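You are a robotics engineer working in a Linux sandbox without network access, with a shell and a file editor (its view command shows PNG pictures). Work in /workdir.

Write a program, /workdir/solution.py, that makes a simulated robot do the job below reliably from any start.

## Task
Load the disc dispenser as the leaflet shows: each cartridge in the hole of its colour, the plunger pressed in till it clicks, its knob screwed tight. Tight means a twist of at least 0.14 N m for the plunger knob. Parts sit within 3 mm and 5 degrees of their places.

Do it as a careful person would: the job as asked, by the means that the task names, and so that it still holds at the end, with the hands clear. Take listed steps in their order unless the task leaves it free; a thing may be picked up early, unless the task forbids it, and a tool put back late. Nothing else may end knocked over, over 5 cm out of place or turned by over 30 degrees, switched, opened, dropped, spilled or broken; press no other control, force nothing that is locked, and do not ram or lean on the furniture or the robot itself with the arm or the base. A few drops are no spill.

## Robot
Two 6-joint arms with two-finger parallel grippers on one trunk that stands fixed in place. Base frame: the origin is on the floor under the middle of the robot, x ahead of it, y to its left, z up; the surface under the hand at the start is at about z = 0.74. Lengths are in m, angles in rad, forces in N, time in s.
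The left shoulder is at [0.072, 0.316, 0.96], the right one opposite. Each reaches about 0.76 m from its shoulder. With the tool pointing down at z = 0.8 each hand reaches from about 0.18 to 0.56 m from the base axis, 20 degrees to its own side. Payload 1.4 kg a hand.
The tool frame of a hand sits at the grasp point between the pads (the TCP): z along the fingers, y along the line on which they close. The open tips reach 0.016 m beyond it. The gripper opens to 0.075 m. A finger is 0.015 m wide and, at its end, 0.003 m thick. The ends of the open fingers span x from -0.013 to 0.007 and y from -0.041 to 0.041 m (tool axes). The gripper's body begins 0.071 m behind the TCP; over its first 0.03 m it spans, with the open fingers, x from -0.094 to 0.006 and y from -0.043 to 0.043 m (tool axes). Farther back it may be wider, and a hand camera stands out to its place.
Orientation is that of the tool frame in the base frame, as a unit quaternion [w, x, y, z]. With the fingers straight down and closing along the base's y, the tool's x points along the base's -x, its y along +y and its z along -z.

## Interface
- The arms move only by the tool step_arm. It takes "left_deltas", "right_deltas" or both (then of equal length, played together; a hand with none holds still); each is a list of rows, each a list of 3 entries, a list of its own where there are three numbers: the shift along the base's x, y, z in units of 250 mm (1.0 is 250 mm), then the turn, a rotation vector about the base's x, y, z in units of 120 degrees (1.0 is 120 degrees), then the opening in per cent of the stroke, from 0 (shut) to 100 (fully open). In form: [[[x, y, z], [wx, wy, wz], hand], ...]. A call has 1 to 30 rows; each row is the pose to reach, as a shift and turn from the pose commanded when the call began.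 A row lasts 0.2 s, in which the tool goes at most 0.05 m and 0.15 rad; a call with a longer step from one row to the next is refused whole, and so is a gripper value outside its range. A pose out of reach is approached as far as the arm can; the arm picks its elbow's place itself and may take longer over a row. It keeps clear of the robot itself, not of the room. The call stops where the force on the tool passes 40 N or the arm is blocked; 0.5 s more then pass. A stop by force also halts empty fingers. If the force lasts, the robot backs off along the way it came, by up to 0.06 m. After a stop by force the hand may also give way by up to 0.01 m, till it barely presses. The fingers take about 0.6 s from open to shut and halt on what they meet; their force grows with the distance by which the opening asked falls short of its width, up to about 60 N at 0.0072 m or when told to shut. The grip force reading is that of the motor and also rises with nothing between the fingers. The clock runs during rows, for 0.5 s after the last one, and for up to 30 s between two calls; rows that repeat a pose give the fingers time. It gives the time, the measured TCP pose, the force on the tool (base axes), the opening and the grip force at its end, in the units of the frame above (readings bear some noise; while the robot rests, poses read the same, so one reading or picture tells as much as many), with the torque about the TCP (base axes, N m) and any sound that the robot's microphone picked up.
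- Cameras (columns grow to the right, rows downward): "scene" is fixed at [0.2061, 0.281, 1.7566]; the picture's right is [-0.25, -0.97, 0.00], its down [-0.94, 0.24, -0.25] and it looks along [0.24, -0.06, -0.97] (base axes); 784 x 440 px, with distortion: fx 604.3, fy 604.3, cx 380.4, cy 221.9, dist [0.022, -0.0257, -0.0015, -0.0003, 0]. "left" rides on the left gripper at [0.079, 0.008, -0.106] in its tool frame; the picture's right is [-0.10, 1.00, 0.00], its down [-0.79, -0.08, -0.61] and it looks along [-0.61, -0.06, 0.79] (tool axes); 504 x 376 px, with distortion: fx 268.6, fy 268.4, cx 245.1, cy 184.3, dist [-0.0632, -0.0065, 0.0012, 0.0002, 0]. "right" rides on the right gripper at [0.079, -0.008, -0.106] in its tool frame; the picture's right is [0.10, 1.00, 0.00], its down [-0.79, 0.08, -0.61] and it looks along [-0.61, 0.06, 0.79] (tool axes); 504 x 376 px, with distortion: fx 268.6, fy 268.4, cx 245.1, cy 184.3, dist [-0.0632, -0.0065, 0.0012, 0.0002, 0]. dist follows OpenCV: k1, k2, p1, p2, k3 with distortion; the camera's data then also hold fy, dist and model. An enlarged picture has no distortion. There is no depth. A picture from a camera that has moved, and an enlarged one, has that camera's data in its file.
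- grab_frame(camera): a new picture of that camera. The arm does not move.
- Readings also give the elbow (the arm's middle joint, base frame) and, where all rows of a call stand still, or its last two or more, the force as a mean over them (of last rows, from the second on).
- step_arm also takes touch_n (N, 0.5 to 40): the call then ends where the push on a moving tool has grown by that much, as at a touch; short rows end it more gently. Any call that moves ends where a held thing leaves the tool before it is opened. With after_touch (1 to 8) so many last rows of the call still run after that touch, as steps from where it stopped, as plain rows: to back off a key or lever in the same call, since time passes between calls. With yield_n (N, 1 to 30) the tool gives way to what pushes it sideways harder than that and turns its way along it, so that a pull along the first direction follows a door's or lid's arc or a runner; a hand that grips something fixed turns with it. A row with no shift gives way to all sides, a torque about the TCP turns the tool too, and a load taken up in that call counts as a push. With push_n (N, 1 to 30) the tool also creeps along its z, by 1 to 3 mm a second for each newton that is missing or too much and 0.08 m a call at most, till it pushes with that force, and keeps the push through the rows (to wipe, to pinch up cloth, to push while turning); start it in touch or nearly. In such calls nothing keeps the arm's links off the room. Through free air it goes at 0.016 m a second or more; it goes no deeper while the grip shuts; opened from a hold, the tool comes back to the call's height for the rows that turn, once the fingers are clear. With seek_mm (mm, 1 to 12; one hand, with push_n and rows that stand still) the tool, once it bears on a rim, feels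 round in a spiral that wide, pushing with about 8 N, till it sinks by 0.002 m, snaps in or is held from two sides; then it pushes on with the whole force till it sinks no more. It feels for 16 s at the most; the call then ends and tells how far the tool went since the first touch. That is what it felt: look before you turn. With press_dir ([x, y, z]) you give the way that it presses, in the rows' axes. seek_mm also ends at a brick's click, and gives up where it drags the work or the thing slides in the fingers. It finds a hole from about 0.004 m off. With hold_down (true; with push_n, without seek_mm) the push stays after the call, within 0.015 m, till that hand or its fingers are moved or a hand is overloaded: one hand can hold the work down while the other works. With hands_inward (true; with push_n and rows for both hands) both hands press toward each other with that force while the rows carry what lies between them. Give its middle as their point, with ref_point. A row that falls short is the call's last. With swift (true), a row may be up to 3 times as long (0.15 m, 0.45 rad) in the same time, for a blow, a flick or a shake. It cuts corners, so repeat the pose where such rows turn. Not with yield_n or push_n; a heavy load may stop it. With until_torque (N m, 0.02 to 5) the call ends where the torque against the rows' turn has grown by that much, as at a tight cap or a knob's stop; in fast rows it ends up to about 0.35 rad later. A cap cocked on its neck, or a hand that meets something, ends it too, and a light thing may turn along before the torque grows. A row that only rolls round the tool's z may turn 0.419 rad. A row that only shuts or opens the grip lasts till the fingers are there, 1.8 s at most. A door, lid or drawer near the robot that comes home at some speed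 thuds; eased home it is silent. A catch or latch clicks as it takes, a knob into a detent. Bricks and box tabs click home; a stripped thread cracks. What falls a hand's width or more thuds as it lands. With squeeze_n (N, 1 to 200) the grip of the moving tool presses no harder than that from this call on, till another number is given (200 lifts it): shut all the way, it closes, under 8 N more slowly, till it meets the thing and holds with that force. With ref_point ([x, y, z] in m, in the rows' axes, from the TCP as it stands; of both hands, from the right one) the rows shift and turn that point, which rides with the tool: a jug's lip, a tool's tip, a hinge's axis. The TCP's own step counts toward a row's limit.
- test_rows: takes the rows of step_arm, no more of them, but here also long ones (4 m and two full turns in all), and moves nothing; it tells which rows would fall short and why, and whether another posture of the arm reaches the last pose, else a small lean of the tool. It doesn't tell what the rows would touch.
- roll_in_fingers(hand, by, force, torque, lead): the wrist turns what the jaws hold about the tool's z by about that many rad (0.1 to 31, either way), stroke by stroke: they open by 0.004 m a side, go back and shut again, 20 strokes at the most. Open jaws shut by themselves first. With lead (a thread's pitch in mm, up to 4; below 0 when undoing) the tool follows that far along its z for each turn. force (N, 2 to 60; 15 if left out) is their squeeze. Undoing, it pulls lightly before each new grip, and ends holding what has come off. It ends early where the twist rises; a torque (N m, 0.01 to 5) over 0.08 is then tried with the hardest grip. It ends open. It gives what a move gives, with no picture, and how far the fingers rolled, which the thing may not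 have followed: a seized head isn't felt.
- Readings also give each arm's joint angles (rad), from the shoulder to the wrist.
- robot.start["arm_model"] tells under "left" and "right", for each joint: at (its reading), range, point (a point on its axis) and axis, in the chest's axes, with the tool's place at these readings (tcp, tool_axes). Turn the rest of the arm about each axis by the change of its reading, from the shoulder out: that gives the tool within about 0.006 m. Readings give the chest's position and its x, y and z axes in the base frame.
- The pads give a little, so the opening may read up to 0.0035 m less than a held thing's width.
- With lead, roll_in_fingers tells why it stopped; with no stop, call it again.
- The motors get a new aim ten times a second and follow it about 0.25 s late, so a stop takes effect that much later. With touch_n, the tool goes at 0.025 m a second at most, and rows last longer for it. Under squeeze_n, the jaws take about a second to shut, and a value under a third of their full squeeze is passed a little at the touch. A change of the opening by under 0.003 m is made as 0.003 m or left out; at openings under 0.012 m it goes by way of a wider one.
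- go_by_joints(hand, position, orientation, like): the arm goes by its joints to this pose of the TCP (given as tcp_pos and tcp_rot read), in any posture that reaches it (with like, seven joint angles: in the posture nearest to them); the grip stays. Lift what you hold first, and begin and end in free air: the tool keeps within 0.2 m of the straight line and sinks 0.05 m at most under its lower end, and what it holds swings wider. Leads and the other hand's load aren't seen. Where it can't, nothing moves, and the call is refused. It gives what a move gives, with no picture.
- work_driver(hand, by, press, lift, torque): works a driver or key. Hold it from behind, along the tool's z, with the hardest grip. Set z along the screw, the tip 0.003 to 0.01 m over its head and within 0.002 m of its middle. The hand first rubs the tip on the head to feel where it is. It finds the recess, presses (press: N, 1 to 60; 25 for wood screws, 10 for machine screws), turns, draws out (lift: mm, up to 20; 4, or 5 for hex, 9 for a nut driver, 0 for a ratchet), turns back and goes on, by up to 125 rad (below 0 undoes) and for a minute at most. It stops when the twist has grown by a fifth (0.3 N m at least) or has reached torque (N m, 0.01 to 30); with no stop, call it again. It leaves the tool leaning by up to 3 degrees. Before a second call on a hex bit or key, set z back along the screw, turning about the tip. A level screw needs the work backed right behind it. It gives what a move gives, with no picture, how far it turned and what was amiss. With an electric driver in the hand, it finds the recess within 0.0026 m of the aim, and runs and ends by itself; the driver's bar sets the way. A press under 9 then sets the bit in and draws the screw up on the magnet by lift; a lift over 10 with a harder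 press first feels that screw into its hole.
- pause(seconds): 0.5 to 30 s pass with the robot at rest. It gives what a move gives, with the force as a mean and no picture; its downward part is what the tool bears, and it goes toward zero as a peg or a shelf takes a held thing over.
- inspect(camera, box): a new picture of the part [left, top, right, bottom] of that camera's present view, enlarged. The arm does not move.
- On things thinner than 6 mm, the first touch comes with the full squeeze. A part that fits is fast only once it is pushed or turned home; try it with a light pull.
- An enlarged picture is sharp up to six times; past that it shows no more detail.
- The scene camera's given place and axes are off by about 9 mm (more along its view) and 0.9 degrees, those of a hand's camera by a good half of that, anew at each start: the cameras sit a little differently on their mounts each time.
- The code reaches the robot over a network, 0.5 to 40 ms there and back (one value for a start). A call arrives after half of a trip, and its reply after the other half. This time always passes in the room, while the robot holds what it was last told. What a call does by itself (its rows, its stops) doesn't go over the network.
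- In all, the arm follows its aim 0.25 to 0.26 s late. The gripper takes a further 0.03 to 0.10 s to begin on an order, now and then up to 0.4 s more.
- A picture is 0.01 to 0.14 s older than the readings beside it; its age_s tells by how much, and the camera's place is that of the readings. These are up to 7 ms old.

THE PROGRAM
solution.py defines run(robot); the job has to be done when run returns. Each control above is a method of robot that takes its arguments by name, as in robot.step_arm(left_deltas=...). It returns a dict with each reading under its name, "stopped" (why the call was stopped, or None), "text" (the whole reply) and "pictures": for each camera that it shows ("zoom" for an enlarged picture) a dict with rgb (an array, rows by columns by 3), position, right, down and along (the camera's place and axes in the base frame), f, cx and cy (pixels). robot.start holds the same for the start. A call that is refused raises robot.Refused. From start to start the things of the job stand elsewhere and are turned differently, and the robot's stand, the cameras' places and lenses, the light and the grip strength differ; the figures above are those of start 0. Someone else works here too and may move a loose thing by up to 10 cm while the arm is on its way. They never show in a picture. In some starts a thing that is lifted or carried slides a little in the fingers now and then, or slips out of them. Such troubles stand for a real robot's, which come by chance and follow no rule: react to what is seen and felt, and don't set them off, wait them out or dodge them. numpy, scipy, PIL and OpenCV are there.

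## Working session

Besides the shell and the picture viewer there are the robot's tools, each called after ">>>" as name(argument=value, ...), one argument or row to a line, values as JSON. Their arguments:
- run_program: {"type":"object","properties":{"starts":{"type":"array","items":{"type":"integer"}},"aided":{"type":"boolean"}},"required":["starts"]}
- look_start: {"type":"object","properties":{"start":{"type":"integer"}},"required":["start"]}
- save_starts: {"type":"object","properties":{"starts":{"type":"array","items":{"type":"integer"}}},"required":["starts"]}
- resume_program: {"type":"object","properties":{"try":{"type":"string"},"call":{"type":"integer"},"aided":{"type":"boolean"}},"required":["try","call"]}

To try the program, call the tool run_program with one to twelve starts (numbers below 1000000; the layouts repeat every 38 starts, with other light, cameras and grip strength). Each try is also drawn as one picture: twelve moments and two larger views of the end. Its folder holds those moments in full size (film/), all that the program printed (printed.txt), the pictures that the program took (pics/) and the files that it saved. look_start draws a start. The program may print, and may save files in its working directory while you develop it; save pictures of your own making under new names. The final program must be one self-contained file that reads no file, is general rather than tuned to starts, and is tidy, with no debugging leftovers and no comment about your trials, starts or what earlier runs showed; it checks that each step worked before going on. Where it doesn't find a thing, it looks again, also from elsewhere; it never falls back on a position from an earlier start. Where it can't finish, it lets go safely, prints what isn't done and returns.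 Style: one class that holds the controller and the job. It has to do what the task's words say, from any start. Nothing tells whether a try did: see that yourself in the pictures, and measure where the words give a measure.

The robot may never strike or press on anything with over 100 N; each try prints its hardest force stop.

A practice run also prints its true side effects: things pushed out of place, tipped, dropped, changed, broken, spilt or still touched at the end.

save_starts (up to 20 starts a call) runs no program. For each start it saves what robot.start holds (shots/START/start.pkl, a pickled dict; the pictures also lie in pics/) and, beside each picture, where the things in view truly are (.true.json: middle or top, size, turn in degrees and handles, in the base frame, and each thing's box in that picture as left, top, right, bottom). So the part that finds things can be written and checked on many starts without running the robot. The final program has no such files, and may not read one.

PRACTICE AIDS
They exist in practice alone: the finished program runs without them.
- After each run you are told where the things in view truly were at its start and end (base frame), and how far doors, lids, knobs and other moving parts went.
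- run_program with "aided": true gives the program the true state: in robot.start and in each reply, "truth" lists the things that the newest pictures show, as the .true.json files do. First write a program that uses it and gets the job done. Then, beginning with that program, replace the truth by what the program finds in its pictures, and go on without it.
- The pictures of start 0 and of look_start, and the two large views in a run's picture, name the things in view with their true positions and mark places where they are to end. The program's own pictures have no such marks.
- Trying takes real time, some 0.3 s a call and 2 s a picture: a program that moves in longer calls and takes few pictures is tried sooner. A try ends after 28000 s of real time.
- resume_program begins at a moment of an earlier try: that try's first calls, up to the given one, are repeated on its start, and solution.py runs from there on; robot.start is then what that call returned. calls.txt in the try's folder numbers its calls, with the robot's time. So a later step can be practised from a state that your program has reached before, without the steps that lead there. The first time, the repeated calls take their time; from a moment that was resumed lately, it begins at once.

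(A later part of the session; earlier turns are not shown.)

```bash
cd /workdir && cat src/b.py
```

```text
def rim(radius, z, angles, centre=(0, 0)):
    """Points on a circle about the z axis, with their tangents and outward directions."""
    out = np.c_[np.cos(angles), np.sin(angles), np.zeros(len(angles))]
    return np.hstack([out * radius + [*centre, z], np.cross(UP, out), out])


def hole_place(colour):
    angle = RINGS.index(colour) * np.pi / 3
    return 0.033 * np.array([np.cos(angle), np.sin(angle), 0])


def body_outline(eye):
    angles = np.linspace(0, 2 * np.pi, 40, endpoint=False)
    return [(rim(0.0123, 0, angles, hole_place(colour)[:2]), colour) for colour in RINGS]


def profile_of(name):
    """Radius and height (mm, from the top) of a part's corners, with the look of the face that follows each."""
    if name == "plunger":
        return [(0, -0.2, "metal"), (2.8, -0.2, "metal"), (3.6, -1, "metal"), (3.6, -12.1, "grey"), (9.75, -12.1, "grey"),
                (10.75, -13.1, "grey"), (10.75, -65.8, "grey"), (6.8, -65.8, "dark"), (6.8, -115, "dark"),
                (5.8, -115.9, "dark"), (0, -115.9, None)]
    if name == "knob":
        return [(0, 0, name), (8, -0.5, name), (15, -2.2, name), (20.2, -6.4, name), (20, -27.3, name), (11, -31, name),
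                (0, -31, None)]
    return [(0, -0.1, name), (5.8, -0.1, name), (6.87, -1.2, name), (6.87, -15.9, None), (5, -15.9, name), (5, -51, None),
            (4.9, -51, "clear"), (4.9, -83, "clear"), (3.9, -83.9, "clear"), (0, -83.9, None)]


def solid_outline(profile, eye):
    """The silhouette of a turned part as seen from the eye, both in the part's own frame."""
    corners = np.array([corner[:2] for corner in profile]) / 1000
    runs = np.diff(corners, axis=0)
    normals = runs[:, ::-1] * [-1, 1] / np.linalg.norm(runs, axis=1, keepdims=True)
    bearing, away = np.arctan2(eye[1], eye[0]), np.hypot(eye[0], eye[1])
    limits = (normals * (corners[:-1] - [0, eye[2]])).sum(1)
    parts = []
    for i, (_, _, kind) in enumerate(profile[:-1]):
        if kind is None:
            continue
        if abs(limits[i]) < abs(normals[i, 0]) * away:
            count = int(np.linalg.norm(runs[i]) / 0.0015)
            for side in (-1, 1):
                angle = bearing + side * np.arccos(limits[i] / (normals[i, 0] * away))
                axes = np.array([[np.cos(angle), np.sin(angle), 0], UP])
                spots = corners[i] + (np.arange(count)[:, None] + 0.5) / max(count, 1) * runs[i]
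                parts.append((np.hstack([spots @ axes, np.tile(np.r_[runs[i] @ axes, normals[i] @ axes], (count, 1))]), kind))
        if i + 1 < len(runs) and runs[i] @ normals[i + 1] > 0:
            angles = np.arange(0, 2 * np.pi, 0.001 / corners[i + 1, 0])
            facing = normals[i:i + 2, :1] * away * np.cos(angles) > limits[i:i + 2, None]
            arc = rim(*corners[i + 1], bearing + angles[facing[0] != facing[1]])
            mean = normals[i] + normals[i + 1]
            arc[:, 6:] = arc[:, 6:] * mean[0] + UP * mean[1]
            parts.append((arc, kind))
    shown = []
    for part, kind in parts:
        sight = part[:, None, :3] + (eye - part[:, None, :3]) * np.linspace(0.004, 0.2, 30)[:, None]
        radius = np.interp(-sight[..., 2], -corners[:, 1], corners[:, 0], 0, 0)
        shown.append((part[(np.hypot(sight[..., 0], sight[..., 1]) > radius - 0.0002).all(1)], kind))
    return shown


def outline_lines(pic, p, R, outline):
    """Where an outline's points show in a picture, their outward normals, and how they follow the pose."""
    parts = outline(R.T @ (pic["p"] - p))
    model = np.vstack([part for part, _ in parts])
    kinds = np.repeat([kind for _, kind in parts], [len(part) for part, _ in parts])
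    points = p + model[:, :3] @ R.T
    uv = project(pic, points)
    along = project(pic, points + 1e-4 * model[:, 3:6] @ R.T) - uv
    normal = along[:, ::-1] * [1, -1] / (np.linalg.norm(along, axis=1, keepdims=True) + 1e-12)
    normal *= np.sign(((project(pic, points + 1e-4 * model[:, 6:] @ R.T) - uv) * normal).sum(1))[:, None]
    moves = [e + 0 * points for e in np.eye(3)] + [np.cross(e, points - p) for e in np.eye(3)]
    J = np.array([((project(pic, points + 1e-5 * m) - uv) * normal).sum(1) / 1e-5 for m in moves]).T
    shown = ((uv > 3) & (uv < np.subtract(pic["label"].shape[::-1], 4))).all(1)
    if "hidden" in pic:
        shown &= ~pic["hidden"](points)
    return uv[shown], normal[shown], J[shown], kinds[shown]


def edge_peaks(pic, uv, normal, kinds, reach):
    """How well each pixel along the normals passes for the outline's edge (0 to 1), and that edge's exact offset."""
    steps = np.arange(-reach - 3, reach + 4)
    lines = uv[:, None] + steps[:, None] * normal[:, None]
    tangent = normal[:, None, ::-1] * [1, -1]
    profile = sum(sample(pic["image"], lines + t * tangent) for t in (-1.5, 0, 1.5)) / 3
    slope = np.nan_to_num(np.linalg.norm(profile[:, 3:-1] - profile[:, 1:-3], axis=-1))
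    before, peak, after = slope[:, :-2], slope[:, 1:-1], slope[:, 2:]
    inner, outer = np.nan_to_num(profile[:, :-6]), np.nan_to_num(profile[:, 6:])
    colour = np.array([LABEL.get(kind, -1) for kind in kinds])[:, None]
    inside, outside = classify(inner), classify(outer)
    fits = (inside == colour) & ((outside != colour) | (colour < 0))
    fits &= ~np.isin(kinds, ["grey", "dark"])[:, None] | (inner.sum(-1) < outer.sum(-1))
    faint = np.where(np.isin(kinds, ["clear", "knob"]), 3.0, 8.0)[:, None]
    alien = (inside >= 0) & (inside != colour) & (kinds != "clear")[:, None]
    strength = peak ** 2 / (peak ** 2 + faint ** 2) * np.select([fits, alien], [1, 0.1], 0.4) * (peak >= before) * (peak > after)
    return strength, steps[3:-3] + 0.5 * (after - before) / np.maximum(2 * peak - before - after, 1e-6)


def fit_outline(pic, p, R, outline, spread):
    """The pose near (p, R) at which an outline lies on a picture's edges, and the share of it that does.

    The columns of spread are the shifts and turns by which the pose may well be off.
    """
    def pose(x):
        return p + spread[:3] @ x, turn(spread[3:] @ x) @ R

    noise = np.random.default_rng(0).standard_normal((3000, 6))
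    noise[0] = 0
    x, cloud = np.zeros(6), 1.2 * np.eye(6)
    for _ in range(5):
        uv, normal, J, kinds = outline_lines(pic, *pose(x), outline)
        if len(uv) < 12:
            return p, R, 0.0
        steps = noise @ cloud
        shifts = steps @ (J @ spread).T
        reach, blur = min(int(3.5 * shifts.std(0).max()) + 3, 150), max(0.12 * shifts.std(), 0.8)
        strength = gaussian_filter1d(edge_peaks(pic, uv, normal, kinds, reach)[0], blur, mode="constant") * 2.5 * blur
        cells = np.clip(np.rint(shifts).astype(int) + reach, 0, 2 * reach)
        score = np.minimum(strength, 1)[np.arange(len(uv)), cells].mean(1) - 0.004 * ((x + steps) ** 2).sum(1)
        best = steps[np.argsort(-score)[:40]]
        x = x + best[0]
        cloud = np.linalg.cholesky((best - best[0]).T @ (best - best[0]) / len(best) + 1e-6 * np.eye(6)).T * 0.7
    for _ in range(3):
        uv, normal, J, kinds = outline_lines(pic, *pose(x), outline)
        if len(uv) < 12:
            return p, R, 0.0
        strength, offset = edge_peaks(pic, uv, normal, kinds, 4)
        nearest = np.arange(len(uv)), (strength * np.exp(-offset.clip(-9, 9) ** 2 / 6)).argmax(1)
        strength, offset = strength[nearest], offset[nearest].clip(-9, 9)
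        miss = offset
        for _ in range(4):
            weight = np.sqrt(strength / (1 + (miss / 0.6) ** 2))
            step = np.linalg.lstsq(np.vstack([J @ spread * weight[:, None], np.eye(6)]), np.r_[offset * weight, -x], rcond=None)[0]
            miss = offset - J @ spread @ step
        x = x + step
    return *pose(x), float(np.sum(strength * (np.abs(miss) < 1)) / max(len(uv), 40))


def leeway(shifts, turns, axes=np.eye(3)):
    """A spread for fit_outline: shifts (mm) along and turns (degrees) about the given axes."""
    return np.kron(np.eye(2), axes) * np.r_[np.broadcast_to(shifts, 3) / 1000, np.radians(np.broadcast_to(turns, 3))]


def spot_upright(pic, name, near, radius, count):
    """Places for the top of an upright part at which a picture shows a patch of its colour and build."""
    shape, cell = SHAPES[name], 0.001 if radius < 0.05 else 0.002
    grid = plan_grid(near, radius, near[2], cell)
    side = np.cross(UP, grid - pic["p"])
    side *= shape.radius / np.linalg.norm(side, axis=-1, keepdims=True)
    if name == "plunger":
        likeness = -np.log(pic["image"].mean(2) + 10) - (pic["label"] >= 0)
        depths = [0.016, 0.03, 0.045, 0.06, 0.073, 0.078]
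    else:
        likeness = (pic["label"] == LABEL[name]).astype(float)
        depths = np.linspace(0.002, min(shape.length - 0.008, 0.045), 5)
    likeness = cv2.GaussianBlur(likeness.astype(np.float32), (0, 0), 1)
    left, *inside, right = [np.mean([sample(likeness, project(pic, grid - UP * z + side * s)) for z in depths], 0)
                            for s in (-1.4, -0.45, 0.45, 1.4)]
    beyond = sample(likeness, project(pic, grid + 1.4 * np.cross(side, UP) + 0.003 * UP))
    score = np.mean(inside, 0) - 0.75 * np.maximum(left, right) - 0.25 * beyond
    return [(grid[i], np.eye(3)) for i in summits(score, 0.1, count, int(0.015 / cell))]


def plan_grid(near, radius, height, cell):
    ticks = np.arange(-int(radius / cell), int(radius / cell) + 1) * cell
    return np.stack(np.broadcast_arrays(near[0] + ticks, near[1] + ticks[:, None], height), -1)


def summits(score, floor, count, apart):
    """The cells of the highest separate peaks of a map."""
    score, cells = np.nan_to_num(score, nan=floor), []
    while len(cells) < count and score.max() > floor:
        row, column = np.unravel_index(score.argmax(), score.shape)
        cells.append((row, column))
        score[max(row - apart, 0):row + apart, max(column - apart, 0):column + apart] = floor
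    return cells


def spot_body(pic, near, radius, count):
    """Poses of the body at which a picture shows its six coloured rings."""
    cell = 0.002
    grid = plan_grid(near, radius + 0.05, near[2], cell)
    label = sample(pic["label"].astype(np.float32), project(pic, grid), -1, cv2.INTER_NEAREST)
    spread = np.hypot(*np.meshgrid(*[np.arange(-9, 10) * cell] * 2))
    ring, surround = (spread < 0.013) & (spread > 0.007), (spread < 0.018) & (spread > 0.014)
    kernel = (ring / ring.sum() - 0.7 * surround / surround.sum()).astype(np.float32)
    cover = [cv2.filter2D((label == LABEL[colour]).astype(np.float32), -1, kernel) for colour in RINGS]
    cover = np.clip(cover, 0, 0.7) / 0.7 / len(RINGS)
    best, heading = np.zeros(label.shape), np.zeros(label.shape)
    for yaw in np.radians(np.arange(0, 360, 5)):
        shifts = [np.round(about(2, yaw) @ hole_place(colour) / cell).astype(int) for colour in RINGS]
        score = sum(np.roll(c, (-s[1], -s[0]), (0, 1)) for c, s in zip(cover, shifts))
        heading[score > best] = yaw
        best = np.maximum(best, score)
    return [(grid[i], about(2, heading[i])) for i in summits(best, 0.15, count, 6)]


def spot_tips(grey, expected):
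    """Where the two dark fingers end, near the pixels at which they are expected."""
    tips = []
    for u, v in expected.astype(int):
        left, top = max(u - 70, 0), max(v - 70, 0)
        window = grey[top:v + 80, left:u + 70]
        dark = window < (np.percentile(window[-30:], 10) + np.median(window[:30])) / 2
        _, parts = cv2.connectedComponents(dark.astype(np.uint8))
        rows, columns = np.nonzero(parts == 1 + np.bincount(parts[-1], minlength=2)[1:].argmax())
        if not len(rows) or rows.min() == 0:
            return None
        tips.append([left + columns[rows < rows.min() + 4].mean(), top + rows.min() - 0.5])
    return np.array(tips)
```

```bash
cd /workdir && sed -n 1,420p src/c.py
```

```text
def hand_points(opening):
    """Points on the fingers, the gripper's body and its camera (tool frame), each with the room it should have."""
    fingers = [[x, side * (opening / 2 + out * (0.003 + 0.2 * back)), 0.016 - back, 0.005]
               for back in np.linspace(0, 0.08, 11) for x in np.linspace(-0.007 - back, 0.006, 2 + int(back / 0.012))
               for side in (-1, 1) for out in (0, 1)]
    housing = [[x, y, -0.071, 0.015] for x in np.linspace(-0.094, 0.006, 6) for y in np.linspace(-0.043, 0.043, 5)]
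    camera = [[x, y, z, 0.025] for x in (0.04, 0.07, 0.1) for y in (-0.02, 0, 0.02) for z in (-0.13, -0.1)]
    return np.array(fingers + housing + camera)


def clearance(points, posts):
    """How far points are from the table and from upright posts (x, y, radius, bottom, top); negative inside them."""
    aside = np.linalg.norm(points[..., None, :2] - posts[:, :2], axis=-1) - posts[:, 2]
    beyond = np.maximum(points[..., None, 2] - posts[:, 4], posts[:, 3] - points[..., None, 2])
    apart = np.hypot(np.maximum(aside, 0), np.maximum(beyond, 0)) + np.minimum(np.maximum(aside, beyond), 0)
    return np.minimum(apart.min(-1, initial=1), points[..., 2] - TABLE)


def posts_of(name, p, R):
    """A thing as a few upright posts."""
    if name == "body":
        return [[*p[:2], 0.054, TABLE, p[2]]]
    shape, slant = SHAPES[name], np.hypot(*R[:2, 2])
    if name == "plunger" and slant < 0.1:
        return [[*p[:2], radius, p[2] - low, p[2] - high] for radius, low, high in
                [(0.004, 0.011, 0), (0.011, 0.066, 0.011), (0.007, 0.116, 0.066)]]
    ends = p - np.linspace(0, shape.length, 2 + int(8 * slant))[:, None] * R[:, 2]
    return [[*(a + b)[:2] / 2, shape.radius, min(a[2], b[2]) - shape.radius * slant, max(a[2], b[2]) + shape.radius * slant]
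            for a, b in zip(ends, ends[1:])]


def grasp_pose(name, p, R, tool_R):
    return p - R[:, 2] * SHAPES[name].hold - tool_R @ PAD, tool_R


def carry_lift(name, p):
    """How far a part with its top at p has to rise to pass over everything."""
    return max((0.905 if name == "knob" else 0.878) + SHAPES[name].length - p[2], 0.02)


def bearing(hand, point):
    line = point - shoulder(hand)
    return np.arctan2(line[1], line[0])


def swivelled(p, R, centre, angle):
    return centre + about(2, angle) @ (p - centre), about(2, angle) @ R


def level(R):
    return about(2, np.arctan2(R[1, 0], R[0, 0]))


def backed_off(p, R, point):
    """The TCP place near p, at the same height, from which the hand's camera has a point well in view."""
    inward = np.r_[R[:2, 0], 0]
    return p + inward * max((point - p) @ R[:, 0] - 0.03, 0) / (inward @ inward)


class Loader:
    def __init__(self, robot):
        self.robot = robot
        self.state = dict(robot.start)
        self.lens = {name: dict(raw) for name, raw in robot.start["pictures"].items()}
        self.aim, self.mount, self.offset, self.drag, self.bias, self.opening = {}, {}, {}, {}, {}, {}
        for hand in SIDE:
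            self.aim[hand] = self.motors(hand)
            self.offset[hand], self.bias[hand] = np.zeros(6), np.zeros(6)
            self.drag[hand] = np.array([6, 22, 14, 12, 11, 12]) / 1000
            self.opening[hand] = STROKE
            p, R = self.tool(hand)
            raw = self.lens[hand]
            axes = np.array([raw["right"], raw["down"], raw["along"]]).T
            self.mount[hand] = R.T @ (raw["position"] - p), turn(rotvec(R.T @ axes))
        self.calibrated, self.parked = [], set()
        self.poses, self.stands, self.placed = {}, {}, []
        self.hand, self.held, self.heard = "left", None, ""

    # Moving an arm

    def motors(self, hand):
        j, side = self.state[hand + "_joint angles"], SIDE[hand]
        return np.array([-side * j[0], j[1], j[3], j[4], side * (j[5] - np.pi / 2), side * j[6]])

    def tool(self, hand=None):
        hand = hand or self.hand
        return forward(hand, self.motors(hand) + self.offset[hand])

    def width(self):
        return self.state[self.hand + "_width"]

    def read(self, reply):
        self.state.update(reply)
        self.heard += reply.get("heard") or ""
        return reply

    def command(self, aims, **options):
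        """Send the motors through these angles."""
        hand, rows = self.hand, []
        self.parked.discard(hand)
        for aim in aims:
            last = rows[-1] if rows else self.aim[hand]
            (p0, R0), (p1, R1) = forward(hand, last), forward(hand, aim)
            count = int(max(np.linalg.norm(p1 - p0) / 0.045, np.linalg.norm(rotvec(R1 @ R0.T)) / 0.135)) + 1
            rows += list(np.linspace(last, aim, count + 1)[1:])
        for chunk in np.array_split(rows, (len(rows) + 29) // 30):
            p0, R0 = forward(hand, self.aim[hand])
            deltas = [[((p - p0) / 0.25).tolist(), (rotvec(R @ R0.T) / np.radians(120)).tolist(),
                       float(100 * self.opening[hand] / STROKE)] for p, R in (forward(hand, q) for q in chunk)]
            reply = self.read(self.robot.step_arm(**{hand + "_deltas": deltas}, **options))
            self.aim[hand] = chunk[-1]
            if reply["stopped"]:
                self.find_aim()
                raise RuntimeError(reply["stopped"])

    def find_aim(self):
        """After a stop, tell from the motors' effort at which angles they now aim."""
        hand, reply = self.hand, self.read(self.robot.pause(seconds=2))
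        q = self.motors(hand)
        effort = np.r_[reply.get(hand + "_mean force", reply[hand + "_wrist_force"]), reply[hand + "_moment"]]
        self.aim[hand] = q - jacobian(hand, q, forward(hand, q)[0]).T @ effort / STIFFNESS

    def drive(self, path, learn=True, push=0):
        """Follow a path of motor angles, leading each joint by its friction and by what a downward push takes."""
        hand = self.hand
        path = np.vstack([self.motors(hand), np.clip(path, JOINT_LOW - [0, 0, 0.1, 0, 0, 0] - 0.04, JOINT_HIGH + 0.04)])
        lead = np.clip(np.diff(path, axis=0) * (len(path) - 1) / 0.002, -1, 1)
        centres = path + self.bias[hand]
        if push:
            centres -= [push * jacobian(hand, q, forward(hand, q)[0])[2] / STIFFNESS for q in path + self.offset[hand]]
        aims = centres[1:] + lead * self.drag[hand]
        first = centres[0] + 0.8 * lead[0] * self.drag[hand]
        rest = centres[-1] + 0.4 * lead[-1] * self.drag[hand]
        settling = 5 if path[:, 2].min() < 1 and np.ptp(path[:, 2]) > 0.1 else 2
        self.command([first, *aims, *[aims[-1]] * settling, rest])
        if learn:
            short = np.clip(path[-1] - self.motors(hand), -0.01, 0.01) * (np.abs(lead[-1]) == 1)
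            self.bias[hand] += 0.2 * short
            self.drag[hand] = np.clip(self.drag[hand] + 0.2 * short * lead[-1], 0.002, 0.045)

    def move(self, p, R=None, pace=0.03, **options):
        """Take the TCP to a pose, sweeping round the shoulder."""
        hand, (p0, R0) = self.hand, self.tool()
        R = R0 if R is None else R
        sweep = bearing(hand, p) - bearing(hand, p0)
        end, R = swivelled(p, R, shoulder(hand), -sweep)
        twist = inverse(hand, end, R)[5] - inverse(hand, p0, R0)[5]
        swing = rotvec(about(2, -twist) @ R @ R0.T)
        count = int(max(np.linalg.norm(p - p0) / pace, (abs(twist) + np.linalg.norm(swing)) / 0.11)) + 2
        shares = np.linspace(0, 1, count + 1)[1:]
        shares = 0.5 * shares + 0.25 * (1 - np.cos(np.pi * shares))
        path = [inverse(hand, p0 + s * (end - p0), about(2, s * twist) @ turn(s * swing) @ R0) + [s * sweep, 0, 0, 0, 0, 0]
                for s in shares]
        self.drive(path - self.offset[hand], **options)

    def swivel(self, centre, angle, sink=0.0, push=0):
        """Turn the hand about the upright through a point."""
        p, R = self.tool()
        shares = np.linspace(0, 1, int(abs(angle) / 0.11) + 2)[1:]
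        path = [inverse(self.hand, *swivelled(p - s * sink * UP, R, centre, s * angle)) for s in shares]
        self.drive(path - self.offset[self.hand], learn=False, push=push)

    def nudge(self, change, **options):
        self.drive([self.motors(self.hand) + change], **options)

    def press(self, force):
        self.nudge(np.zeros(6), learn=False, push=force)

    def rise(self, height=CLEAR, **options):
        p = self.tool()[0]
        if p[2] < height - 0.008:
            self.move(np.r_[p[:2], height], **options)

    def grip(self, opening, force=None):
        self.opening[self.hand] = opening
        self.command([self.aim[self.hand]] * 3, **({"squeeze_n": force} if force else {}))

    def park(self):
        if self.hand not in self.parked:
            self.rise()
            self.move(np.array([0.24, 0.46 * SIDE[self.hand], 0.99]), attitude(0, 0.1))
            self.parked.add(self.hand)

    def use(self, hand):
        if hand != self.hand:
            self.park()
            self.hand = hand

    # Seeing

    def camera(self, name):
        raw = self.lens[name]
        if name in SIDE:
            p, R = self.tool(name)
            p, R = p + R @ self.mount[name][0], R @ self.mount[name][1]
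        else:
            p, R = raw["position"], np.array([raw["right"], raw["down"], raw["along"]]).T
        return {"p": p, "R": R, "f": raw["f"], "centre": np.array([raw["cx"], raw["cy"]])}

    def look(self, points, margin, name=None):
        """An enlarged picture of some points and a margin round them."""
        name = name or self.hand
        camera = self.camera(name)
        points = np.atleast_2d(points)
        uv = project(camera, points)
        pad = margin * camera["f"] / np.maximum((points - camera["p"]) @ camera["R"][:, 2:], 0.05)
        size = np.array(self.lens[name]["rgb"].shape[1::-1])
        low = np.clip((uv - pad).min(0), 0, size - 40)
        high = np.clip((uv + pad).max(0), low + 40, size)
        raw = self.robot.inspect(camera=name, box=[int(v) for v in (*low, *high)])["pictures"]["zoom"]
        return develop(raw, camera["p"], camera["R"])

    def target(self, name):
        """Where a part's top belongs."""
        p, R = self.poses["body"]
        return p + R @ (UP * SHAPES[name].seat + (hole_place(name) if name in RINGS else 0)), R

    def pose(self, name):
        return self.held_pose() if self.held and self.held[0] == name else self.poses[name]

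    def height(self, name):
        """How far above its place a part's top was last known to be."""
        p, R = self.target(name)
        return (self.pose(name)[0] - p) @ R[:, 2]

    def entered(self, name):
        """Whether a part was last known to be in its hole, or on the stud."""
        if name not in self.poses:
            return False
        (p, R), height = self.target(name), self.height(name)
        aside = np.linalg.norm(self.pose(name)[0] - p - height * R[:, 2])
        return aside < 0.008 and -0.008 < height < SHAPES[name].mouth - 0.002

    def posts(self, without):
        """All that is known to be on the table or in the hand, but for one thing."""
        poses = {**self.poses, **{name: self.target(name) for name in self.placed}}
        if self.held:
            poses[self.held[0]] = self.held_pose()
        posts = [post for name, pose in poses.items() if name != without for post in posts_of(name, *pose)]
        return np.reshape(posts + list(self.stands.values()), (-1, 5))

    def fit(self, pic, name, p, R, spread):
        """Fit a thing's outline, leaving out what the fingers and the other things hide."""
        posts, (tool_p, tool_R), gap = self.posts(name), self.tool(), self.width() / 2 - 0.0006
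        posts = posts[np.linalg.norm(posts[:, :2] - p[:2], axis=1) < 0.2]

        def hidden(points):
            sight = pic["p"] - points
            sight /= np.linalg.norm(sight, axis=1, keepdims=True)
            lines = points[:, None] + sight[:, None] * np.arange(0.002, 0.13, 0.005)[:, None]
            x, y, z = np.moveaxis((lines - tool_p) @ tool_R, -1, 0)
            fingers = (x < 0.008) & (x > z - 0.026) & (z < 0.017) & (np.abs(y) > gap) & (np.abs(y) < gap + 0.007 - 0.2 * z)
            return (fingers | (clearance(lines, posts) < 0)).any(1)

        outline = body_outline if name == "body" else lambda eye: solid_outline(profile_of(name), eye)
        result = fit_outline({**pic, "hidden": hidden}, p, R, outline, spread)
        self.note(name, {**pic, "hidden": hidden}, result, outline)
        return result

    def fingertips(self):
        p, R = self.tool()
        return p + (TIP + np.outer([-0.5, 0.5], [0, STROKE + 0.0031, 0])) @ R.T

    def fit_mount(self, pics):
        """Find the camera's place on the hand from the open fingertips, which alone stay dark in all pictures."""
        (p, R), tips = self.tool(), self.fingertips()
        seen = spot_tips(np.max([pic["image"].mean(2) for pic in pics], 0), project(pics[-1], tips))
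        if seen is None:
            return False
        rays, gap = ray(pics[-1], seen), tips[1] - tips[0]
        rays *= np.linalg.lstsq(np.c_[-rays[0], rays[1]], gap, rcond=None)[0][:, None]
        if np.linalg.norm(rays[1] - rays[0] - gap) > 0.002:
            return False
        self.mount[self.hand] = R.T @ ((tips - rays).mean(0) - p), self.mount[self.hand][1]
        return True

    def see_body(self, radius=0.015, near=None):
        tracking = near is None and radius < 0.02
        near = self.poses["body"][0] if near is None else near
        pic = self.look(near, 0.045 + radius)
        if self.hand in self.calibrated:
            spreads, heights = [leeway([3, 3, 2.5], [0.8, 0.8, 2])], [near[2] if tracking else TOP]
        else:
            spreads, heights = [leeway([6, 6, 10], [5, 5, 3])] * 2, [TOP, TOP + 0.025, TOP - 0.025]
        known = [(near, level(self.poses["body"][1]))] if tracking else []
        spotted = (pose for height in heights for pose in spot_body(pic, np.r_[near[:2], height], radius, 2))
        for p, R in chain(known, spotted):
            for spread in spreads:
                p, R, share = self.fit(pic, "body", p, R, spread)
            if share > 0.5:
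                self.poses["body"] = p, R
                return True
        return False

    def look_at(self, name, p, R, margin=0.012):
        return self.look([p, p - R[:, 2] * SHAPES[name].length], SHAPES[name].radius + margin)

    def see_part(self, name, radius=0.0, pose=None, least=0.3):
        """Find a standing part at or round a pose, trying farther along the line of sight while it fits badly."""
        p, R = pose or self.poses[name]
        pic = self.look_at(name, p, R, 0.012 + radius)
        axes = about(2, np.arctan2(*(p - pic["p"])[1::-1]))
        guesses = [(p, R, 2.5), (p, R, 8)] + [(*spot, 8) for spot in (spot_upright(pic, name, p, radius, 2) if radius else [])]
        best = least - 0.05
        for p, R, depth in guesses:
            p, R, share = self.fit(pic, name, p, R, leeway([depth, 2.5, 1.5], [1, 1, 0], axes))
            if share > best + 0.05:
                best, self.poses[name] = share, (p, R)
            if best > 0.72:
                break
        return best > least

    def see_seated(self, name, height):
        """Whether a part shows in its hole or on the stud, about that far above its place."""
        if not self.see_body():
            return False
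        p, R = self.target(name)
        p = p + height * R[:, 2]
        p, R, share = self.fit(self.look_at(name, p, R), name, p, R, leeway([0.4, 0.4, 4], [0.7, 0.7, 0]))
        if share > 0.3:
            self.poses[name] = p, R
        return share > 0.3

    def follow(self, name, radius=0.0):
        """Look at a part anew. One that sits in the body is followed by way of the body."""
        if not self.entered(name):
            return self.see_part(name, radius)
        height, seen = self.height(name), self.see_body(max(radius, 0.015))
        p, R = self.target(name)
        self.poses[name] = p + height * R[:, 2], R
        return seen

    def held_pose(self):
        p, R = self.tool()
        return p + R @ self.held[1], R @ self.held[2]

    def take_hold(self, name):
        (p, R), (tool_p, tool_R) = self.poses[name], self.tool()
        self.held = name, tool_R.T @ (p - tool_p) * [1, 0, 1], tool_R.T @ R

    def see_held(self, whole=False):
        """Check that the part is still in the fingers, and see how it has slid and pivoted there.

        Its distance from the camera is trusted only when its whole length shows.
        """
        name, (p, R), (tool_p, tool_R) = self.held[0], self.held_pose(), self.tool()
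        if self.width() < min(1.1 * SHAPES[name].radius, 0.0065):
            self.poses[name], self.held = (p, R), None
            raise RuntimeError(f"the {name} part is not in the fingers")
        pic, best = self.look_at(name, p, R), 0.2
        axes = np.c_[np.cross(tool_R[:, 1], R[:, 2]), tool_R[:, 1], R[:, 2]]
        for slide, pivot in [(1, 1), (5, 5), (7, 20)]:
            spread = leeway([slide * (1 if whole and name != "knob" else 0.1), 0.4, slide], [0.5, pivot, 0], axes)
            spread[:3, 4] = np.cross(spread[3:, 4], p - tool_p - tool_R @ PAD)
            seen_p, seen_R, share = self.fit(pic, name, p, R, spread)
            if share > best + 0.05:
                best, self.held = share, (name, tool_R.T @ (seen_p - tool_p), tool_R.T @ seen_R)
            if best > 0.7 or (best > 0.35 and pivot > 1):
                break
        return best > 0.2

    # Finding things

    def view(self, point, swing=0.0, pitch=0.45, away=0.22, height=CLEAR):
        """Bring the hand's camera to look at a point, from as near that direction as the arm allows."""
        for ease in np.arange(0, 1.01, 0.05):
            R = attitude(bearing(self.hand, point) + swing * (1 - ease ** 2), pitch + ease * (0.9 - pitch))
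            sight = R @ [-0.35, 0, 0.94]
            p = point - sight * max(away, 0.15 / -sight[2]) - R @ self.mount[self.hand][0]
            p[2] = max(p[2], height)
            if self.strain(self.hand, p, R) < 1.5:
                self.rise(height)
                self.move(p, R)
                return True
        return False

    def nearer_hand(self, point):
        return min(self.calibrated or SIDE, key=lambda hand: np.linalg.norm(point - shoulder(hand)) - 0.08 * (hand == self.hand))

    def find_body(self):
        """Find the body anywhere: by the hand's camera as it stands, by the scene camera, by looking round."""
        if "body" in self.poses and self.see_body(0.12):
            return
        middle, height = np.array([0.48, 0, TOP]), self.tool()[0][2] if self.held else CLEAR
        leads = [p for p, _ in spot_body(self.look(middle, 0.5, "scene"), middle, 0.45, 1)]
        leads += [self.poses["body"][0]] if "body" in self.poses else []
        for swing in (0, 0.7, -0.7):
            for point in leads + [np.array([x, y, TOP]) for x, y in LOOKOUTS]:
                if not self.held:
                    self.use(self.nearer_hand(point))
                if self.view(point, swing, away=0.28, height=height) and self.see_body(0.14, point):
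                    return
        raise LookupError("the dispenser body was not found")

    def identify(self, pic, name, near):
        """Take a closer look at what may be a part in a picture, standing in its block or on the table."""
        shape = SHAPES[name]
        for in_block, height in [(True, shape.standing), (False, TABLE + shape.length)][name == "knob":]:
            for p, R in spot_upright(pic, name, np.r_[near[:2], height], 0.22, 3 if in_block else 2):
                if np.linalg.norm((p - self.poses["body"][0])[:2]) < 0.06:
                    continue
                if in_block:
                    self.stands[name] = [*p[:2], 0.028, TABLE, 0.777]
                if self.see_part(name, 0.012, (p, R), 0.45 if name == "knob" else 0.55):
                    return True
                self.stands.pop(name, None)
        return False

    def search(self, names):
        """Look for parts round where they were last seen, then all over the table."""
        missing = list(names)
        leads = [self.poses[name][0][:2] for name in names[:1] if name in self.poses]
        for name in names:
            self.poses.pop(name, None)
            self.stands.pop(name, None)
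        lookouts = sorted(LOOKOUTS[:4], key=lambda xy: -xy[1] * SIDE[self.hand]) + LOOKOUTS[4:]
        for swing in (0, 0.8, -0.8):
            for x, y in leads + lookouts:
```

```bash
cd /workdir && sed -n 421,900p src/c.py
```

```text
                point = np.array([x, y, 0.78])
                self.use(self.nearer_hand(point))
                self.opening[self.hand] = STROKE
                if not self.view(point, swing, away=0.33):
                    continue
                pic = self.look(point, 0.3)
                self.wide(pic)
                missing = [name for name in missing if not self.identify(pic, name, point)]
                if names[0] not in missing and (len(names) < len(ORDER) or not missing):
                    return
            if names[0] not in missing:
                return
        raise LookupError(f"the {names[0]} part was not found")

    def fit_arm(self, sightings):
        """Find the joints' offsets and the camera's mounting with which the body stands still and level in all sightings."""
        hand, (mount_p, mount_R) = self.hand, self.mount[self.hand]

        def mount(x):
            return TIP + x[6:9] + turn(x[9:]) @ (mount_p - TIP), turn(x[9:]) @ mount_R

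        def bodies(x):
            camera_p, camera_R = mount(x)
            for q, p, R in sightings:
                tool_p, tool_R = forward(hand, q + x[:6])
                yield tool_p + tool_R @ (camera_p + camera_R @ p), tool_R @ camera_R @ R

        def misses(x):
            found = list(bodies(x))
            flat = [[(p[2] - TOP) / 0.001, *(R[:2, 2] / 0.003)] for p, R in found]
            still = [[*((p1 - p0)[:2] / 0.0015), rotvec(R1 @ R0.T)[2] / 0.005]
                     for (p0, R0), (p1, R1) in zip(found, found[1:])]
            return np.r_[np.ravel(flat), np.ravel(still), x[:3] / 0.012, x[3:6] / 0.08, x[6:9] / 0.0005, x[9:] / 0.007]

        result = least_squares(misses, np.zeros(12), loss="soft_l1", x_scale=0.01)
        result = least_squares(misses, result.x, loss="cauchy", f_scale=2, x_scale=0.01)
        self.say('cal', hand, len(sightings), np.degrees(result.x[:6]).round(1), (result.x[6:9] * 1000).round(1), np.degrees(result.x[9:]).round(2), 'res', np.abs(result.fun[:-12]).max().round(1), np.std(result.fun[:-12]).round(2), 'elbow', [float(s[0][2].round(2)) for s in sightings])
        self.offset[hand], self.mount[hand] = result.x[:6], mount(result.x)
        self.poses["body"] = list(bodies(result.x))[-1]
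        self.calibrated.append(hand)

    def calibrate(self):
        """Look at the body from several sides to learn how the hand and its camera lie off the motors' readings."""
        sightings, pics = [], []
        for swing, pitch in [(0.9, 0.5), (0.45, 0.15), (0, 0.7), (-0.45, 0.15), (-0.9, 0.5), (0, 0.3), (0.7, 0.7), (-0.7, 0.7)] * 2:
            near = np.r_[self.poses["body"][0][:2], TOP]
            if not self.view(near, swing, pitch):
                continue
            if self.see_body(0.05, near) or self.see_body(0.13, near):
                camera, (p, R) = self.camera(self.hand), self.poses["body"]
                sightings.append((self.motors(self.hand), camera["R"].T @ (p - camera["p"]), camera["R"].T @ R))
            pics.append(self.look(self.fingertips(), 0.02))
            if len(sightings) >= 5 and self.fit_mount(pics):
                self.fit_arm(sightings)
                return

    # Planning

    def strain(self, hand, p, R):
        """0 for a pose well within the arm's reach, 10 at its limit and far more beyond."""
        q = inverse(hand, p, R) - self.offset[hand]
        spare = np.minimum(q - JOINT_LOW, JOINT_HIGH - q).min()
        return 10 * max(1 - spare / 0.35, 0) ** 3 + 1000 * (spare < 0)

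    def best_grasp(self, hand, name, p, R, pitch):
        """The cheapest way round to hold a part at a pose and to lift it from there: its cost and the tool's attitude."""
        points, posts = hand_points(SHAPES[name].opening), self.posts(name)
        lift = min(carry_lift(name, p), 0.04 if name == "knob" else 1)
        best = 1e4, 0, None
        for swing in np.radians(sorted(range(-100, 101, 10), key=abs)):
            tool_p, tool_R = grasp_pose(name, p, R, attitude(bearing(hand, p) + swing, pitch))
            cost = swing ** 2 + self.strain(hand, tool_p, tool_R) + 0.3 * self.strain(hand, tool_p + lift * UP, tool_R)
            if cost < min(best[0], 300):
                tight = (1 - clearance(tool_p + points[:, :3] @ tool_R.T, posts) / points[:, 3]).max()
                sight = np.linspace(tool_p + tool_R @ self.mount[hand][0], p - np.outer([0.002, 0.02], R[:, 2]), 25)
                hidden = (clearance(sight, posts) < 0.004).any(0).mean()
                best = min(best, (cost + hidden + 10 * max(tight, 0) ** 2 + 1000 * (tight > 0.8), swing, tool_R))
        return best[0], best[2]

    def plan(self, name, pose):
        """The best hand and attitude to take a part at a pose; one that also reaches the part's place, if there is any."""
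        ways = []
        for hand in self.calibrated:
            for pitch in np.radians(np.arange(5, 71, 5)):
                (here, tool_R), (there, _) = [self.best_grasp(hand, name, *at, pitch) for at in (pose, self.target(name))]
                cost = (here if here < 300 else 1000) + min(there, 100) + 6 * (pitch - 0.4) ** 2 + 0.5 * (hand != self.hand)
                ways.append((cost, hand, pitch, tool_R))
        return min(ways, key=lambda way: way[0])

    def held_pitch(self):
        axis = self.held[2][:, 2]
        return np.arctan2(-axis[0], -axis[2])

    # Handling parts

    def approach(self, name, tool_R):
        """Hold the open hand just over a part."""
        self.rise()
        self.opening[self.hand] = SHAPES[name].opening
        top, R = self.poses[name]
        above = np.r_[grasp_pose(name, top, R, tool_R)[0][:2], CLEAR]
        self.move(backed_off(above, tool_R, top - R[:, 2] * SHAPES[name].length / 2), tool_R)
        if self.follow(name, 0.025):
            p = grasp_pose(name, *self.poses[name], tool_R)[0] + 0.028 * UP
            if np.linalg.norm((p - self.tool()[0])[:2]) > 0.02:
                self.move(np.r_[p[:2], max(p[2], 0.91)], tool_R)
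            self.move(p, tool_R, pace=0.02)
            if self.follow(name) or self.follow(name, 0.025):
                return
        raise RuntimeError(f"the {name} part is not where it was")

    def close_in(self, name, tool_R):
        """Bring the open fingers round a part by sight, and grip it."""
        lead = np.zeros(3)
        for attempt in range(4):
            self.move(grasp_pose(name, *self.poses[name], tool_R)[0] + lead, tool_R, pace=0.02)
            if not self.follow(name):
                raise RuntimeError(f"the {name} part is not between the fingers")
            miss = grasp_pose(name, *self.poses[name], tool_R)[0] - self.tool()[0]
            if np.linalg.norm(miss) < 0.0025 + 0.0005 * attempt:
                break
            lead += 0.7 * miss * (attempt > 0)
        self.take_hold(name)
        self.grip(0, SHAPES[name].squeeze)
        self.take_hold(name)
        self.say('  gripped', attempt, (miss * 1000).round(1), self.width())

    def grasp(self, name):
        cost, hand, pitch, tool_R = self.plan(name, self.poses[name])
        self.say(name, 'plan', round(cost, 1), hand, round(np.degrees(pitch)))
        if cost >= 1000:
            raise RuntimeError(f"the {name} part is out of reach")
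        self.use(hand)
        self.approach(name, tool_R)
        self.close_in(name, tool_R)

    def fetch(self, name):
        """Take a part from wherever it is and lift it clear."""
        if name not in self.poses:
            self.search([name])
        self.grasp(name)
        self.see_held()
        p, lift = self.tool()[0], carry_lift(name, self.poses[name][0])
        self.move(p + min(lift, 0.045) * UP, pace=0.012)
        self.see_held()
        self.rise(p[2] + lift)
        self.see_held(whole=True)
        self.say('  lifted', self.lean())

    def bring(self):
        """Carry the held part over its place; False if the arm can't reach there with the part as it is held."""
        name = self.held[0]
        for _ in range(4):
            p, R = self.target(name)
            cost, tool_R = self.best_grasp(self.hand, name, p, R, self.held_pitch())
            if cost >= 100:
                return False
            above = p + carry_lift(name, p) * UP - tool_R @ self.held[1]
            self.move(backed_off(above, tool_R, self.poses["body"][0]), tool_R)
            self.see_held(whole=True)
            if not self.see_body(0.03):
                self.find_body()
            if np.linalg.norm(self.target(name)[0] - p) < 0.025:
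                break
        self.present(carry_lift(name, p) - 0.005)
        self.say('  over', self.lean())
        return True

    def set_down(self):
        """Stand the held part on a free spot of the table from which it can be taken to its place."""
        name, ways = self.held[0], []
        posts = self.posts(name)
        for x, y in product(np.arange(0.32, 0.53, 0.05), np.arange(-0.3, 0.31, 0.05)):
            p = np.array([x, y, TABLE + SHAPES[name].length])
            room = (np.linalg.norm(posts[:, :2] - p[:2], axis=1) - posts[:, 2]).min()
            if room > 0.06:
                cost, tool_R = self.best_grasp(self.hand, name, p, np.eye(3), self.held_pitch())
                far = max(np.linalg.norm(p - shoulder(hand)) for hand in self.calibrated)
                ways.append((cost + 20 * far - 20 * min(room, 0.12), p, tool_R))
        cost, p, tool_R = min(ways, key=lambda way: way[0])
        self.say('  set down at', p, round(cost, 1))
        if cost >= 300:
            raise RuntimeError(f"there is no spot to put the {name} part down")
        self.move(p + carry_lift(name, p) * UP - tool_R @ self.held[1], tool_R)
        for height, pace in [(0.03, 0.02), (0.01, 0.01), (-0.004, 0.004)]:
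            self.see_held(whole=True)
            self.present(height, (p, np.eye(3)), pace=pace, learn=height > 0)
        self.press(0)
        self.let_go()
        self.stands.pop(name, None)
        self.rise(pace=0.015)

    def present(self, height, place=None, **options):
        """Hold the part upright, that far above its place."""
        (p, R), (tool_p, tool_R) = self.held_pose(), self.tool()
        goal_p, goal_R = place or self.target(self.held[0])
        axis = np.cross(R[:, 2], goal_R[:, 2])
        swing = turn(axis * np.arccos(min(R[:, 2] @ goal_R[:, 2], 1)) / (np.linalg.norm(axis) + 1e-9))
        self.move(goal_p + height * goal_R[:, 2] + swing @ (tool_p - p), swing @ tool_R, **options)

    def mouth_error(self, sure=True):
        """From the held part's lower end to the mouth of its hole, as a fresh look shows it."""
        name, shape = self.held[0], SHAPES[self.held[0]]
        if not (self.see_held() & self.see_body()) and sure:
            raise RuntimeError(f"the {name} part and its place are not both in sight")
        (p, R), (goal_p, goal_R) = self.held_pose(), self.target(name)
        return goal_p + (shape.mouth - shape.length) * goal_R[:, 2] - p + shape.length * R[:, 2]

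    def tip_jacobian(self):
        p, R = self.held_pose()
        return jacobian(self.hand, self.motors(self.hand) + self.offset[self.hand], p - R[:, 2] * SHAPES[self.held[0]].length)[:3]

    def line_up(self, beyond):
        """Trim the wrist till sinking the shoulder alone would take the part's end through the mouth; its error then.

        The aim lies that much beyond the mouth as the camera sees it.
        """
        sight = (self.poses["body"][0] - self.camera(self.hand)["p"]) * [1, 1, 0]
        for trims in range(10):
            error, J = self.mouth_error() + beyond * sight / np.linalg.norm(sight), self.tip_jacobian()
            change = np.linalg.solve(J[:, [1, 3, 4]], error)
            trim = J[:, 3:5] @ change[1:]
            self.say('    trim', trims, (error * 1000).round(1), (trim * 1000).round(1), self.lean())
            if np.linalg.norm(trim[:2]) < 0.001 + 0.0001 * max(trims - 4, 0):
                return error
            if min(-error[2], trim[2] - error[2]) < 0.0025 or -error[2] > 0.016:
                self.present(SHAPES[self.held[0]].mouth + 0.008, pace=0.006)
            else:
                self.nudge(np.r_[0, 0, 0, change[1:], 0])
        return None

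    def enter(self):
        """Bring the held part's lower end into its hole, or onto the stud; False if it stays on the rim."""
        name, mouth = self.held[0], SHAPES[self.held[0]].mouth
        self.present(mouth + 0.017, pace=0.015)
        self.mouth_error()
        for beyond in np.array([0.3, 1, -1, 2.3, -2.3, 0, 3.6, -3.6]) / 1000:
            self.present(mouth + 0.007, pace=0.006)
            error = self.line_up(beyond)
            for depth in [] if error is None else [0.008, 0.012, 0.015]:
                self.nudge(np.r_[0, (error[2] - depth) / self.tip_jacobian()[2, 1], 0, 0, 0, 0], learn=False)
                error = self.mouth_error()
                self.say('  dived', beyond * 1000, depth * 1000, (error * 1000).round(1), self.lean())
                if np.linalg.norm(error[:2]) > abs(beyond) + 0.003 or (depth > 0.01 and error[2] < 0.001):
                    break
                if error[2] > (0.003 if name == "knob" else 0.0045):
                    return True
            self.move(self.tool()[0] + 0.012 * UP, pace=0.006)
        self.present(mouth + 0.017, pace=0.015)
        return False

    def sink(self, height, enough):
        """Lower the held part in its hole, and see that it followed."""
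        name = self.held[0]
        for extra in (0, 0.003, 0.007):
            if self.height(name) > enough:
                self.present(height - extra, pace=0.007, learn=False)
                self.mouth_error(sure=False)
                self.say('  sunk', round(self.height(name) * 1000, 1), self.lean())
        if self.height(name) > enough + 0.008:
            raise RuntimeError(f"the {name} part sticks in its hole")

    def let_go(self):
        name = self.held[0]
        self.poses[name], self.held = self.held_pose(), None
        self.grip(SHAPES[name].opening)

    def seat_cartridge(self, name):
        self.sink(0.025, 0.033)
        self.sink(-0.003, 0.002)
        self.let_go()
        return self.see_in_place(name, 0) and self.height(name) < 0.002

    def seat_plunger(self, name):
        """Press the plunger in, harder and harder, till it clicks."""
        self.sink(0.027, 0.034)
        self.sink(0.008, 0.014)
        for force in range(6, 34, 3):
            if "snap" in self.heard:
                break
            with suppress(RuntimeError):  # a hard push may count as a blocked arm
                self.press(force)
        self.say('  pressed', force - 3, self.heard)
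        self.press(0)
        self.let_go()
        return self.see_in_place(name, 0) and self.height(name) < (0.002 if "snap" in self.heard else 0.0003)

    def see_in_place(self, name, height):
        """Draw the hand back and look, from other sides if need be, whether a part sits in the body."""
        self.rise(min(self.tool()[0][2] + 0.035, CLEAR), pace=0.015)
        for swing in (None, 0, 0.8, -0.8):
            if swing is not None and self.view(self.poses["body"][0], swing) and not self.see_body(0.03):
                self.find_body()
            if self.see_seated(name, height):
                self.say('  placed', round(self.height(name) * 1000, 1))
                return True
        return False

    def install(self, name):
        """One attempt at getting a part into its place; whether it is there and fast."""
        if not self.entered(name):
            if not self.held:
                self.fetch(name)
            if not (self.bring() and self.enter()):
                self.set_down()
                return False
        if name == "knob":
            return self.screw_knob()
        if not self.held:
            self.grasp(name)
        return self.seat_plunger(name) if name == "plunger" else self.seat_cartridge(name)

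    def recover(self, name):
        """After a mishap, bring the hand clear and, if the part isn't in it, look for the part anew."""
        if self.held and (self.entered(name) or self.width() < 0.0065):
            self.press(0)
            self.let_go()
        if self.held:
            self.rise(self.tool()[0][2] + carry_lift(name, self.held_pose()[0]), pace=0.015)
            if self.see_held(whole=True):
                return
            self.set_down()
        self.grip(max(self.opening[self.hand], SHAPES[name].opening))
        if name in self.poses and np.linalg.norm((self.poses[name][0] - self.poses["body"][0])[:2]) < 0.07:
            for height in [max(self.height(name), 0)] * self.entered(name) + [0.002]:
                if self.see_in_place(name, height):
                    return
        self.search([other for other in ORDER if other not in self.placed and (other == name or {other, name} <= set(RINGS))])

    # Screwing the knob

    def stroke_plan(self):
        """The hand, its attitude at the start of a stroke, and the stroke's angle."""
        centre, ways = self.target("knob")[0], []
        for hand, pitch in product(self.calibrated, np.radians(np.arange(15, 66, 5))):
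            yaws = bearing(hand, centre) + np.arange(-1.3, 1.31, 0.05)
            free = [yaw for yaw in yaws if self.strain(hand, *grasp_pose("knob", centre, np.eye(3), attitude(yaw, pitch))) < 3]
            if free:
                ways.append((2 * pitch ** 2 - np.ptp(free) + 0.3 * (hand != self.hand), hand, attitude(max(free), pitch), np.ptp(free)))
        if not ways:
            raise RuntimeError("the knob is out of reach")
        return min(ways, key=lambda way: way[0])[1:]

    def twist_knob(self, angle):
        """Turn the held knob clockwise in short steps, pressing it down; True once it resists or takes the body along."""
        heading, steps = self.poses["body"][1], int(angle / 0.25) + 1
        self.press(6)
        moments = []
        for _ in range(steps):
            self.swivel(self.held_pose()[0], -angle / steps, angle / steps / (2 * np.pi) * LEAD, push=6)
            twist = self.state[self.hand + "_moment"][2]
            moments.append(twist)
            if twist > TIGHT or (twist > 0.2 and self.see_body() and rotvec(heading @ self.poses["body"][1].T)[2] > 0.06):
                self.say('  tight', moments)
                return True
        self.say('  stroke', moments, 'call', self.robot.n)
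        return False

    def screw_knob(self):
        """Screw the knob down stroke by stroke; whether it ends tight and seated."""
        if self.held:
            self.press(0)
            self.let_go()
            if not (self.see_in_place("knob", 0.005) and self.entered("knob")):
                return False
        hand, tool_R, angle = self.stroke_plan()
        self.say('strokes', hand, round(angle, 2), np.degrees(np.arccos(-tool_R[2, 2])).round())
        self.use(hand)
        self.approach("knob", tool_R)
        for _ in range(int(40 / angle) + 1):
            p, R = self.target("knob")
            self.poses["knob"] = p + 0.002 * UP, R
            self.close_in("knob", tool_R)
            self.say('  body', self.poses["body"][0], np.degrees(rotvec(level(self.poses["body"][1]))[2]).round(1))
            tight = self.twist_knob(angle)
            self.press(0)
            self.let_go()
            if tight:
                return self.see_in_place("knob", 0) and self.height("knob") < 0.0025
            self.swivel(self.target("knob")[0], rotvec(tool_R @ self.tool()[1].T)[2])
        return False

    # The whole job

    def prepare(self):
        for hand in SIDE:
            self.use(hand)
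        self.park()
        self.find_body()
        for hand in sorted(SIDE, key=lambda hand: hand != self.hand):
            self.use(hand)
            self.calibrate()
        if not self.calibrated:
            raise LookupError("the dispenser body was not seen well enough")
        self.search(ORDER)

    def persist(self, name):
        reason = "it would not go home"
        for attempt in range(8):
            try:
                if attempt:
                    self.recover(name)
                if self.install(name):
                    return
                self.say('  AGAIN', name)
            except (RuntimeError, self.robot.Refused) as mishap:
                self.say('  MISHAP', mishap, 'call', self.robot.n)
                reason = mishap
        raise RuntimeError(f"the {name} part could not be put in place: {reason}")

    def withdraw(self):
        """Leave what is held in its hole or on the table, and take the hands out of the way."""
        if self.held and self.entered(self.held[0]):
            self.let_go()
        elif self.held:
            self.rise(self.tool()[0][2] + carry_lift(self.held[0], self.held_pose()[0]))
            self.set_down()
        self.park()

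    def load(self):
        try:
            self.prepare()
            for name in ORDER:
                self.heard = ""
                self.persist(name)
                self.placed.append(name)
        except (RuntimeError, LookupError, self.robot.Refused) as trouble:
            print("Not done:", ", ".join(name for name in ORDER if name not in self.placed), "-", trouble)
            self.say('FAILED', trouble)
        try:
            self.withdraw()
        except (RuntimeError, self.robot.Refused) as trouble:
            print("The hand could not be taken clear:", trouble)
```

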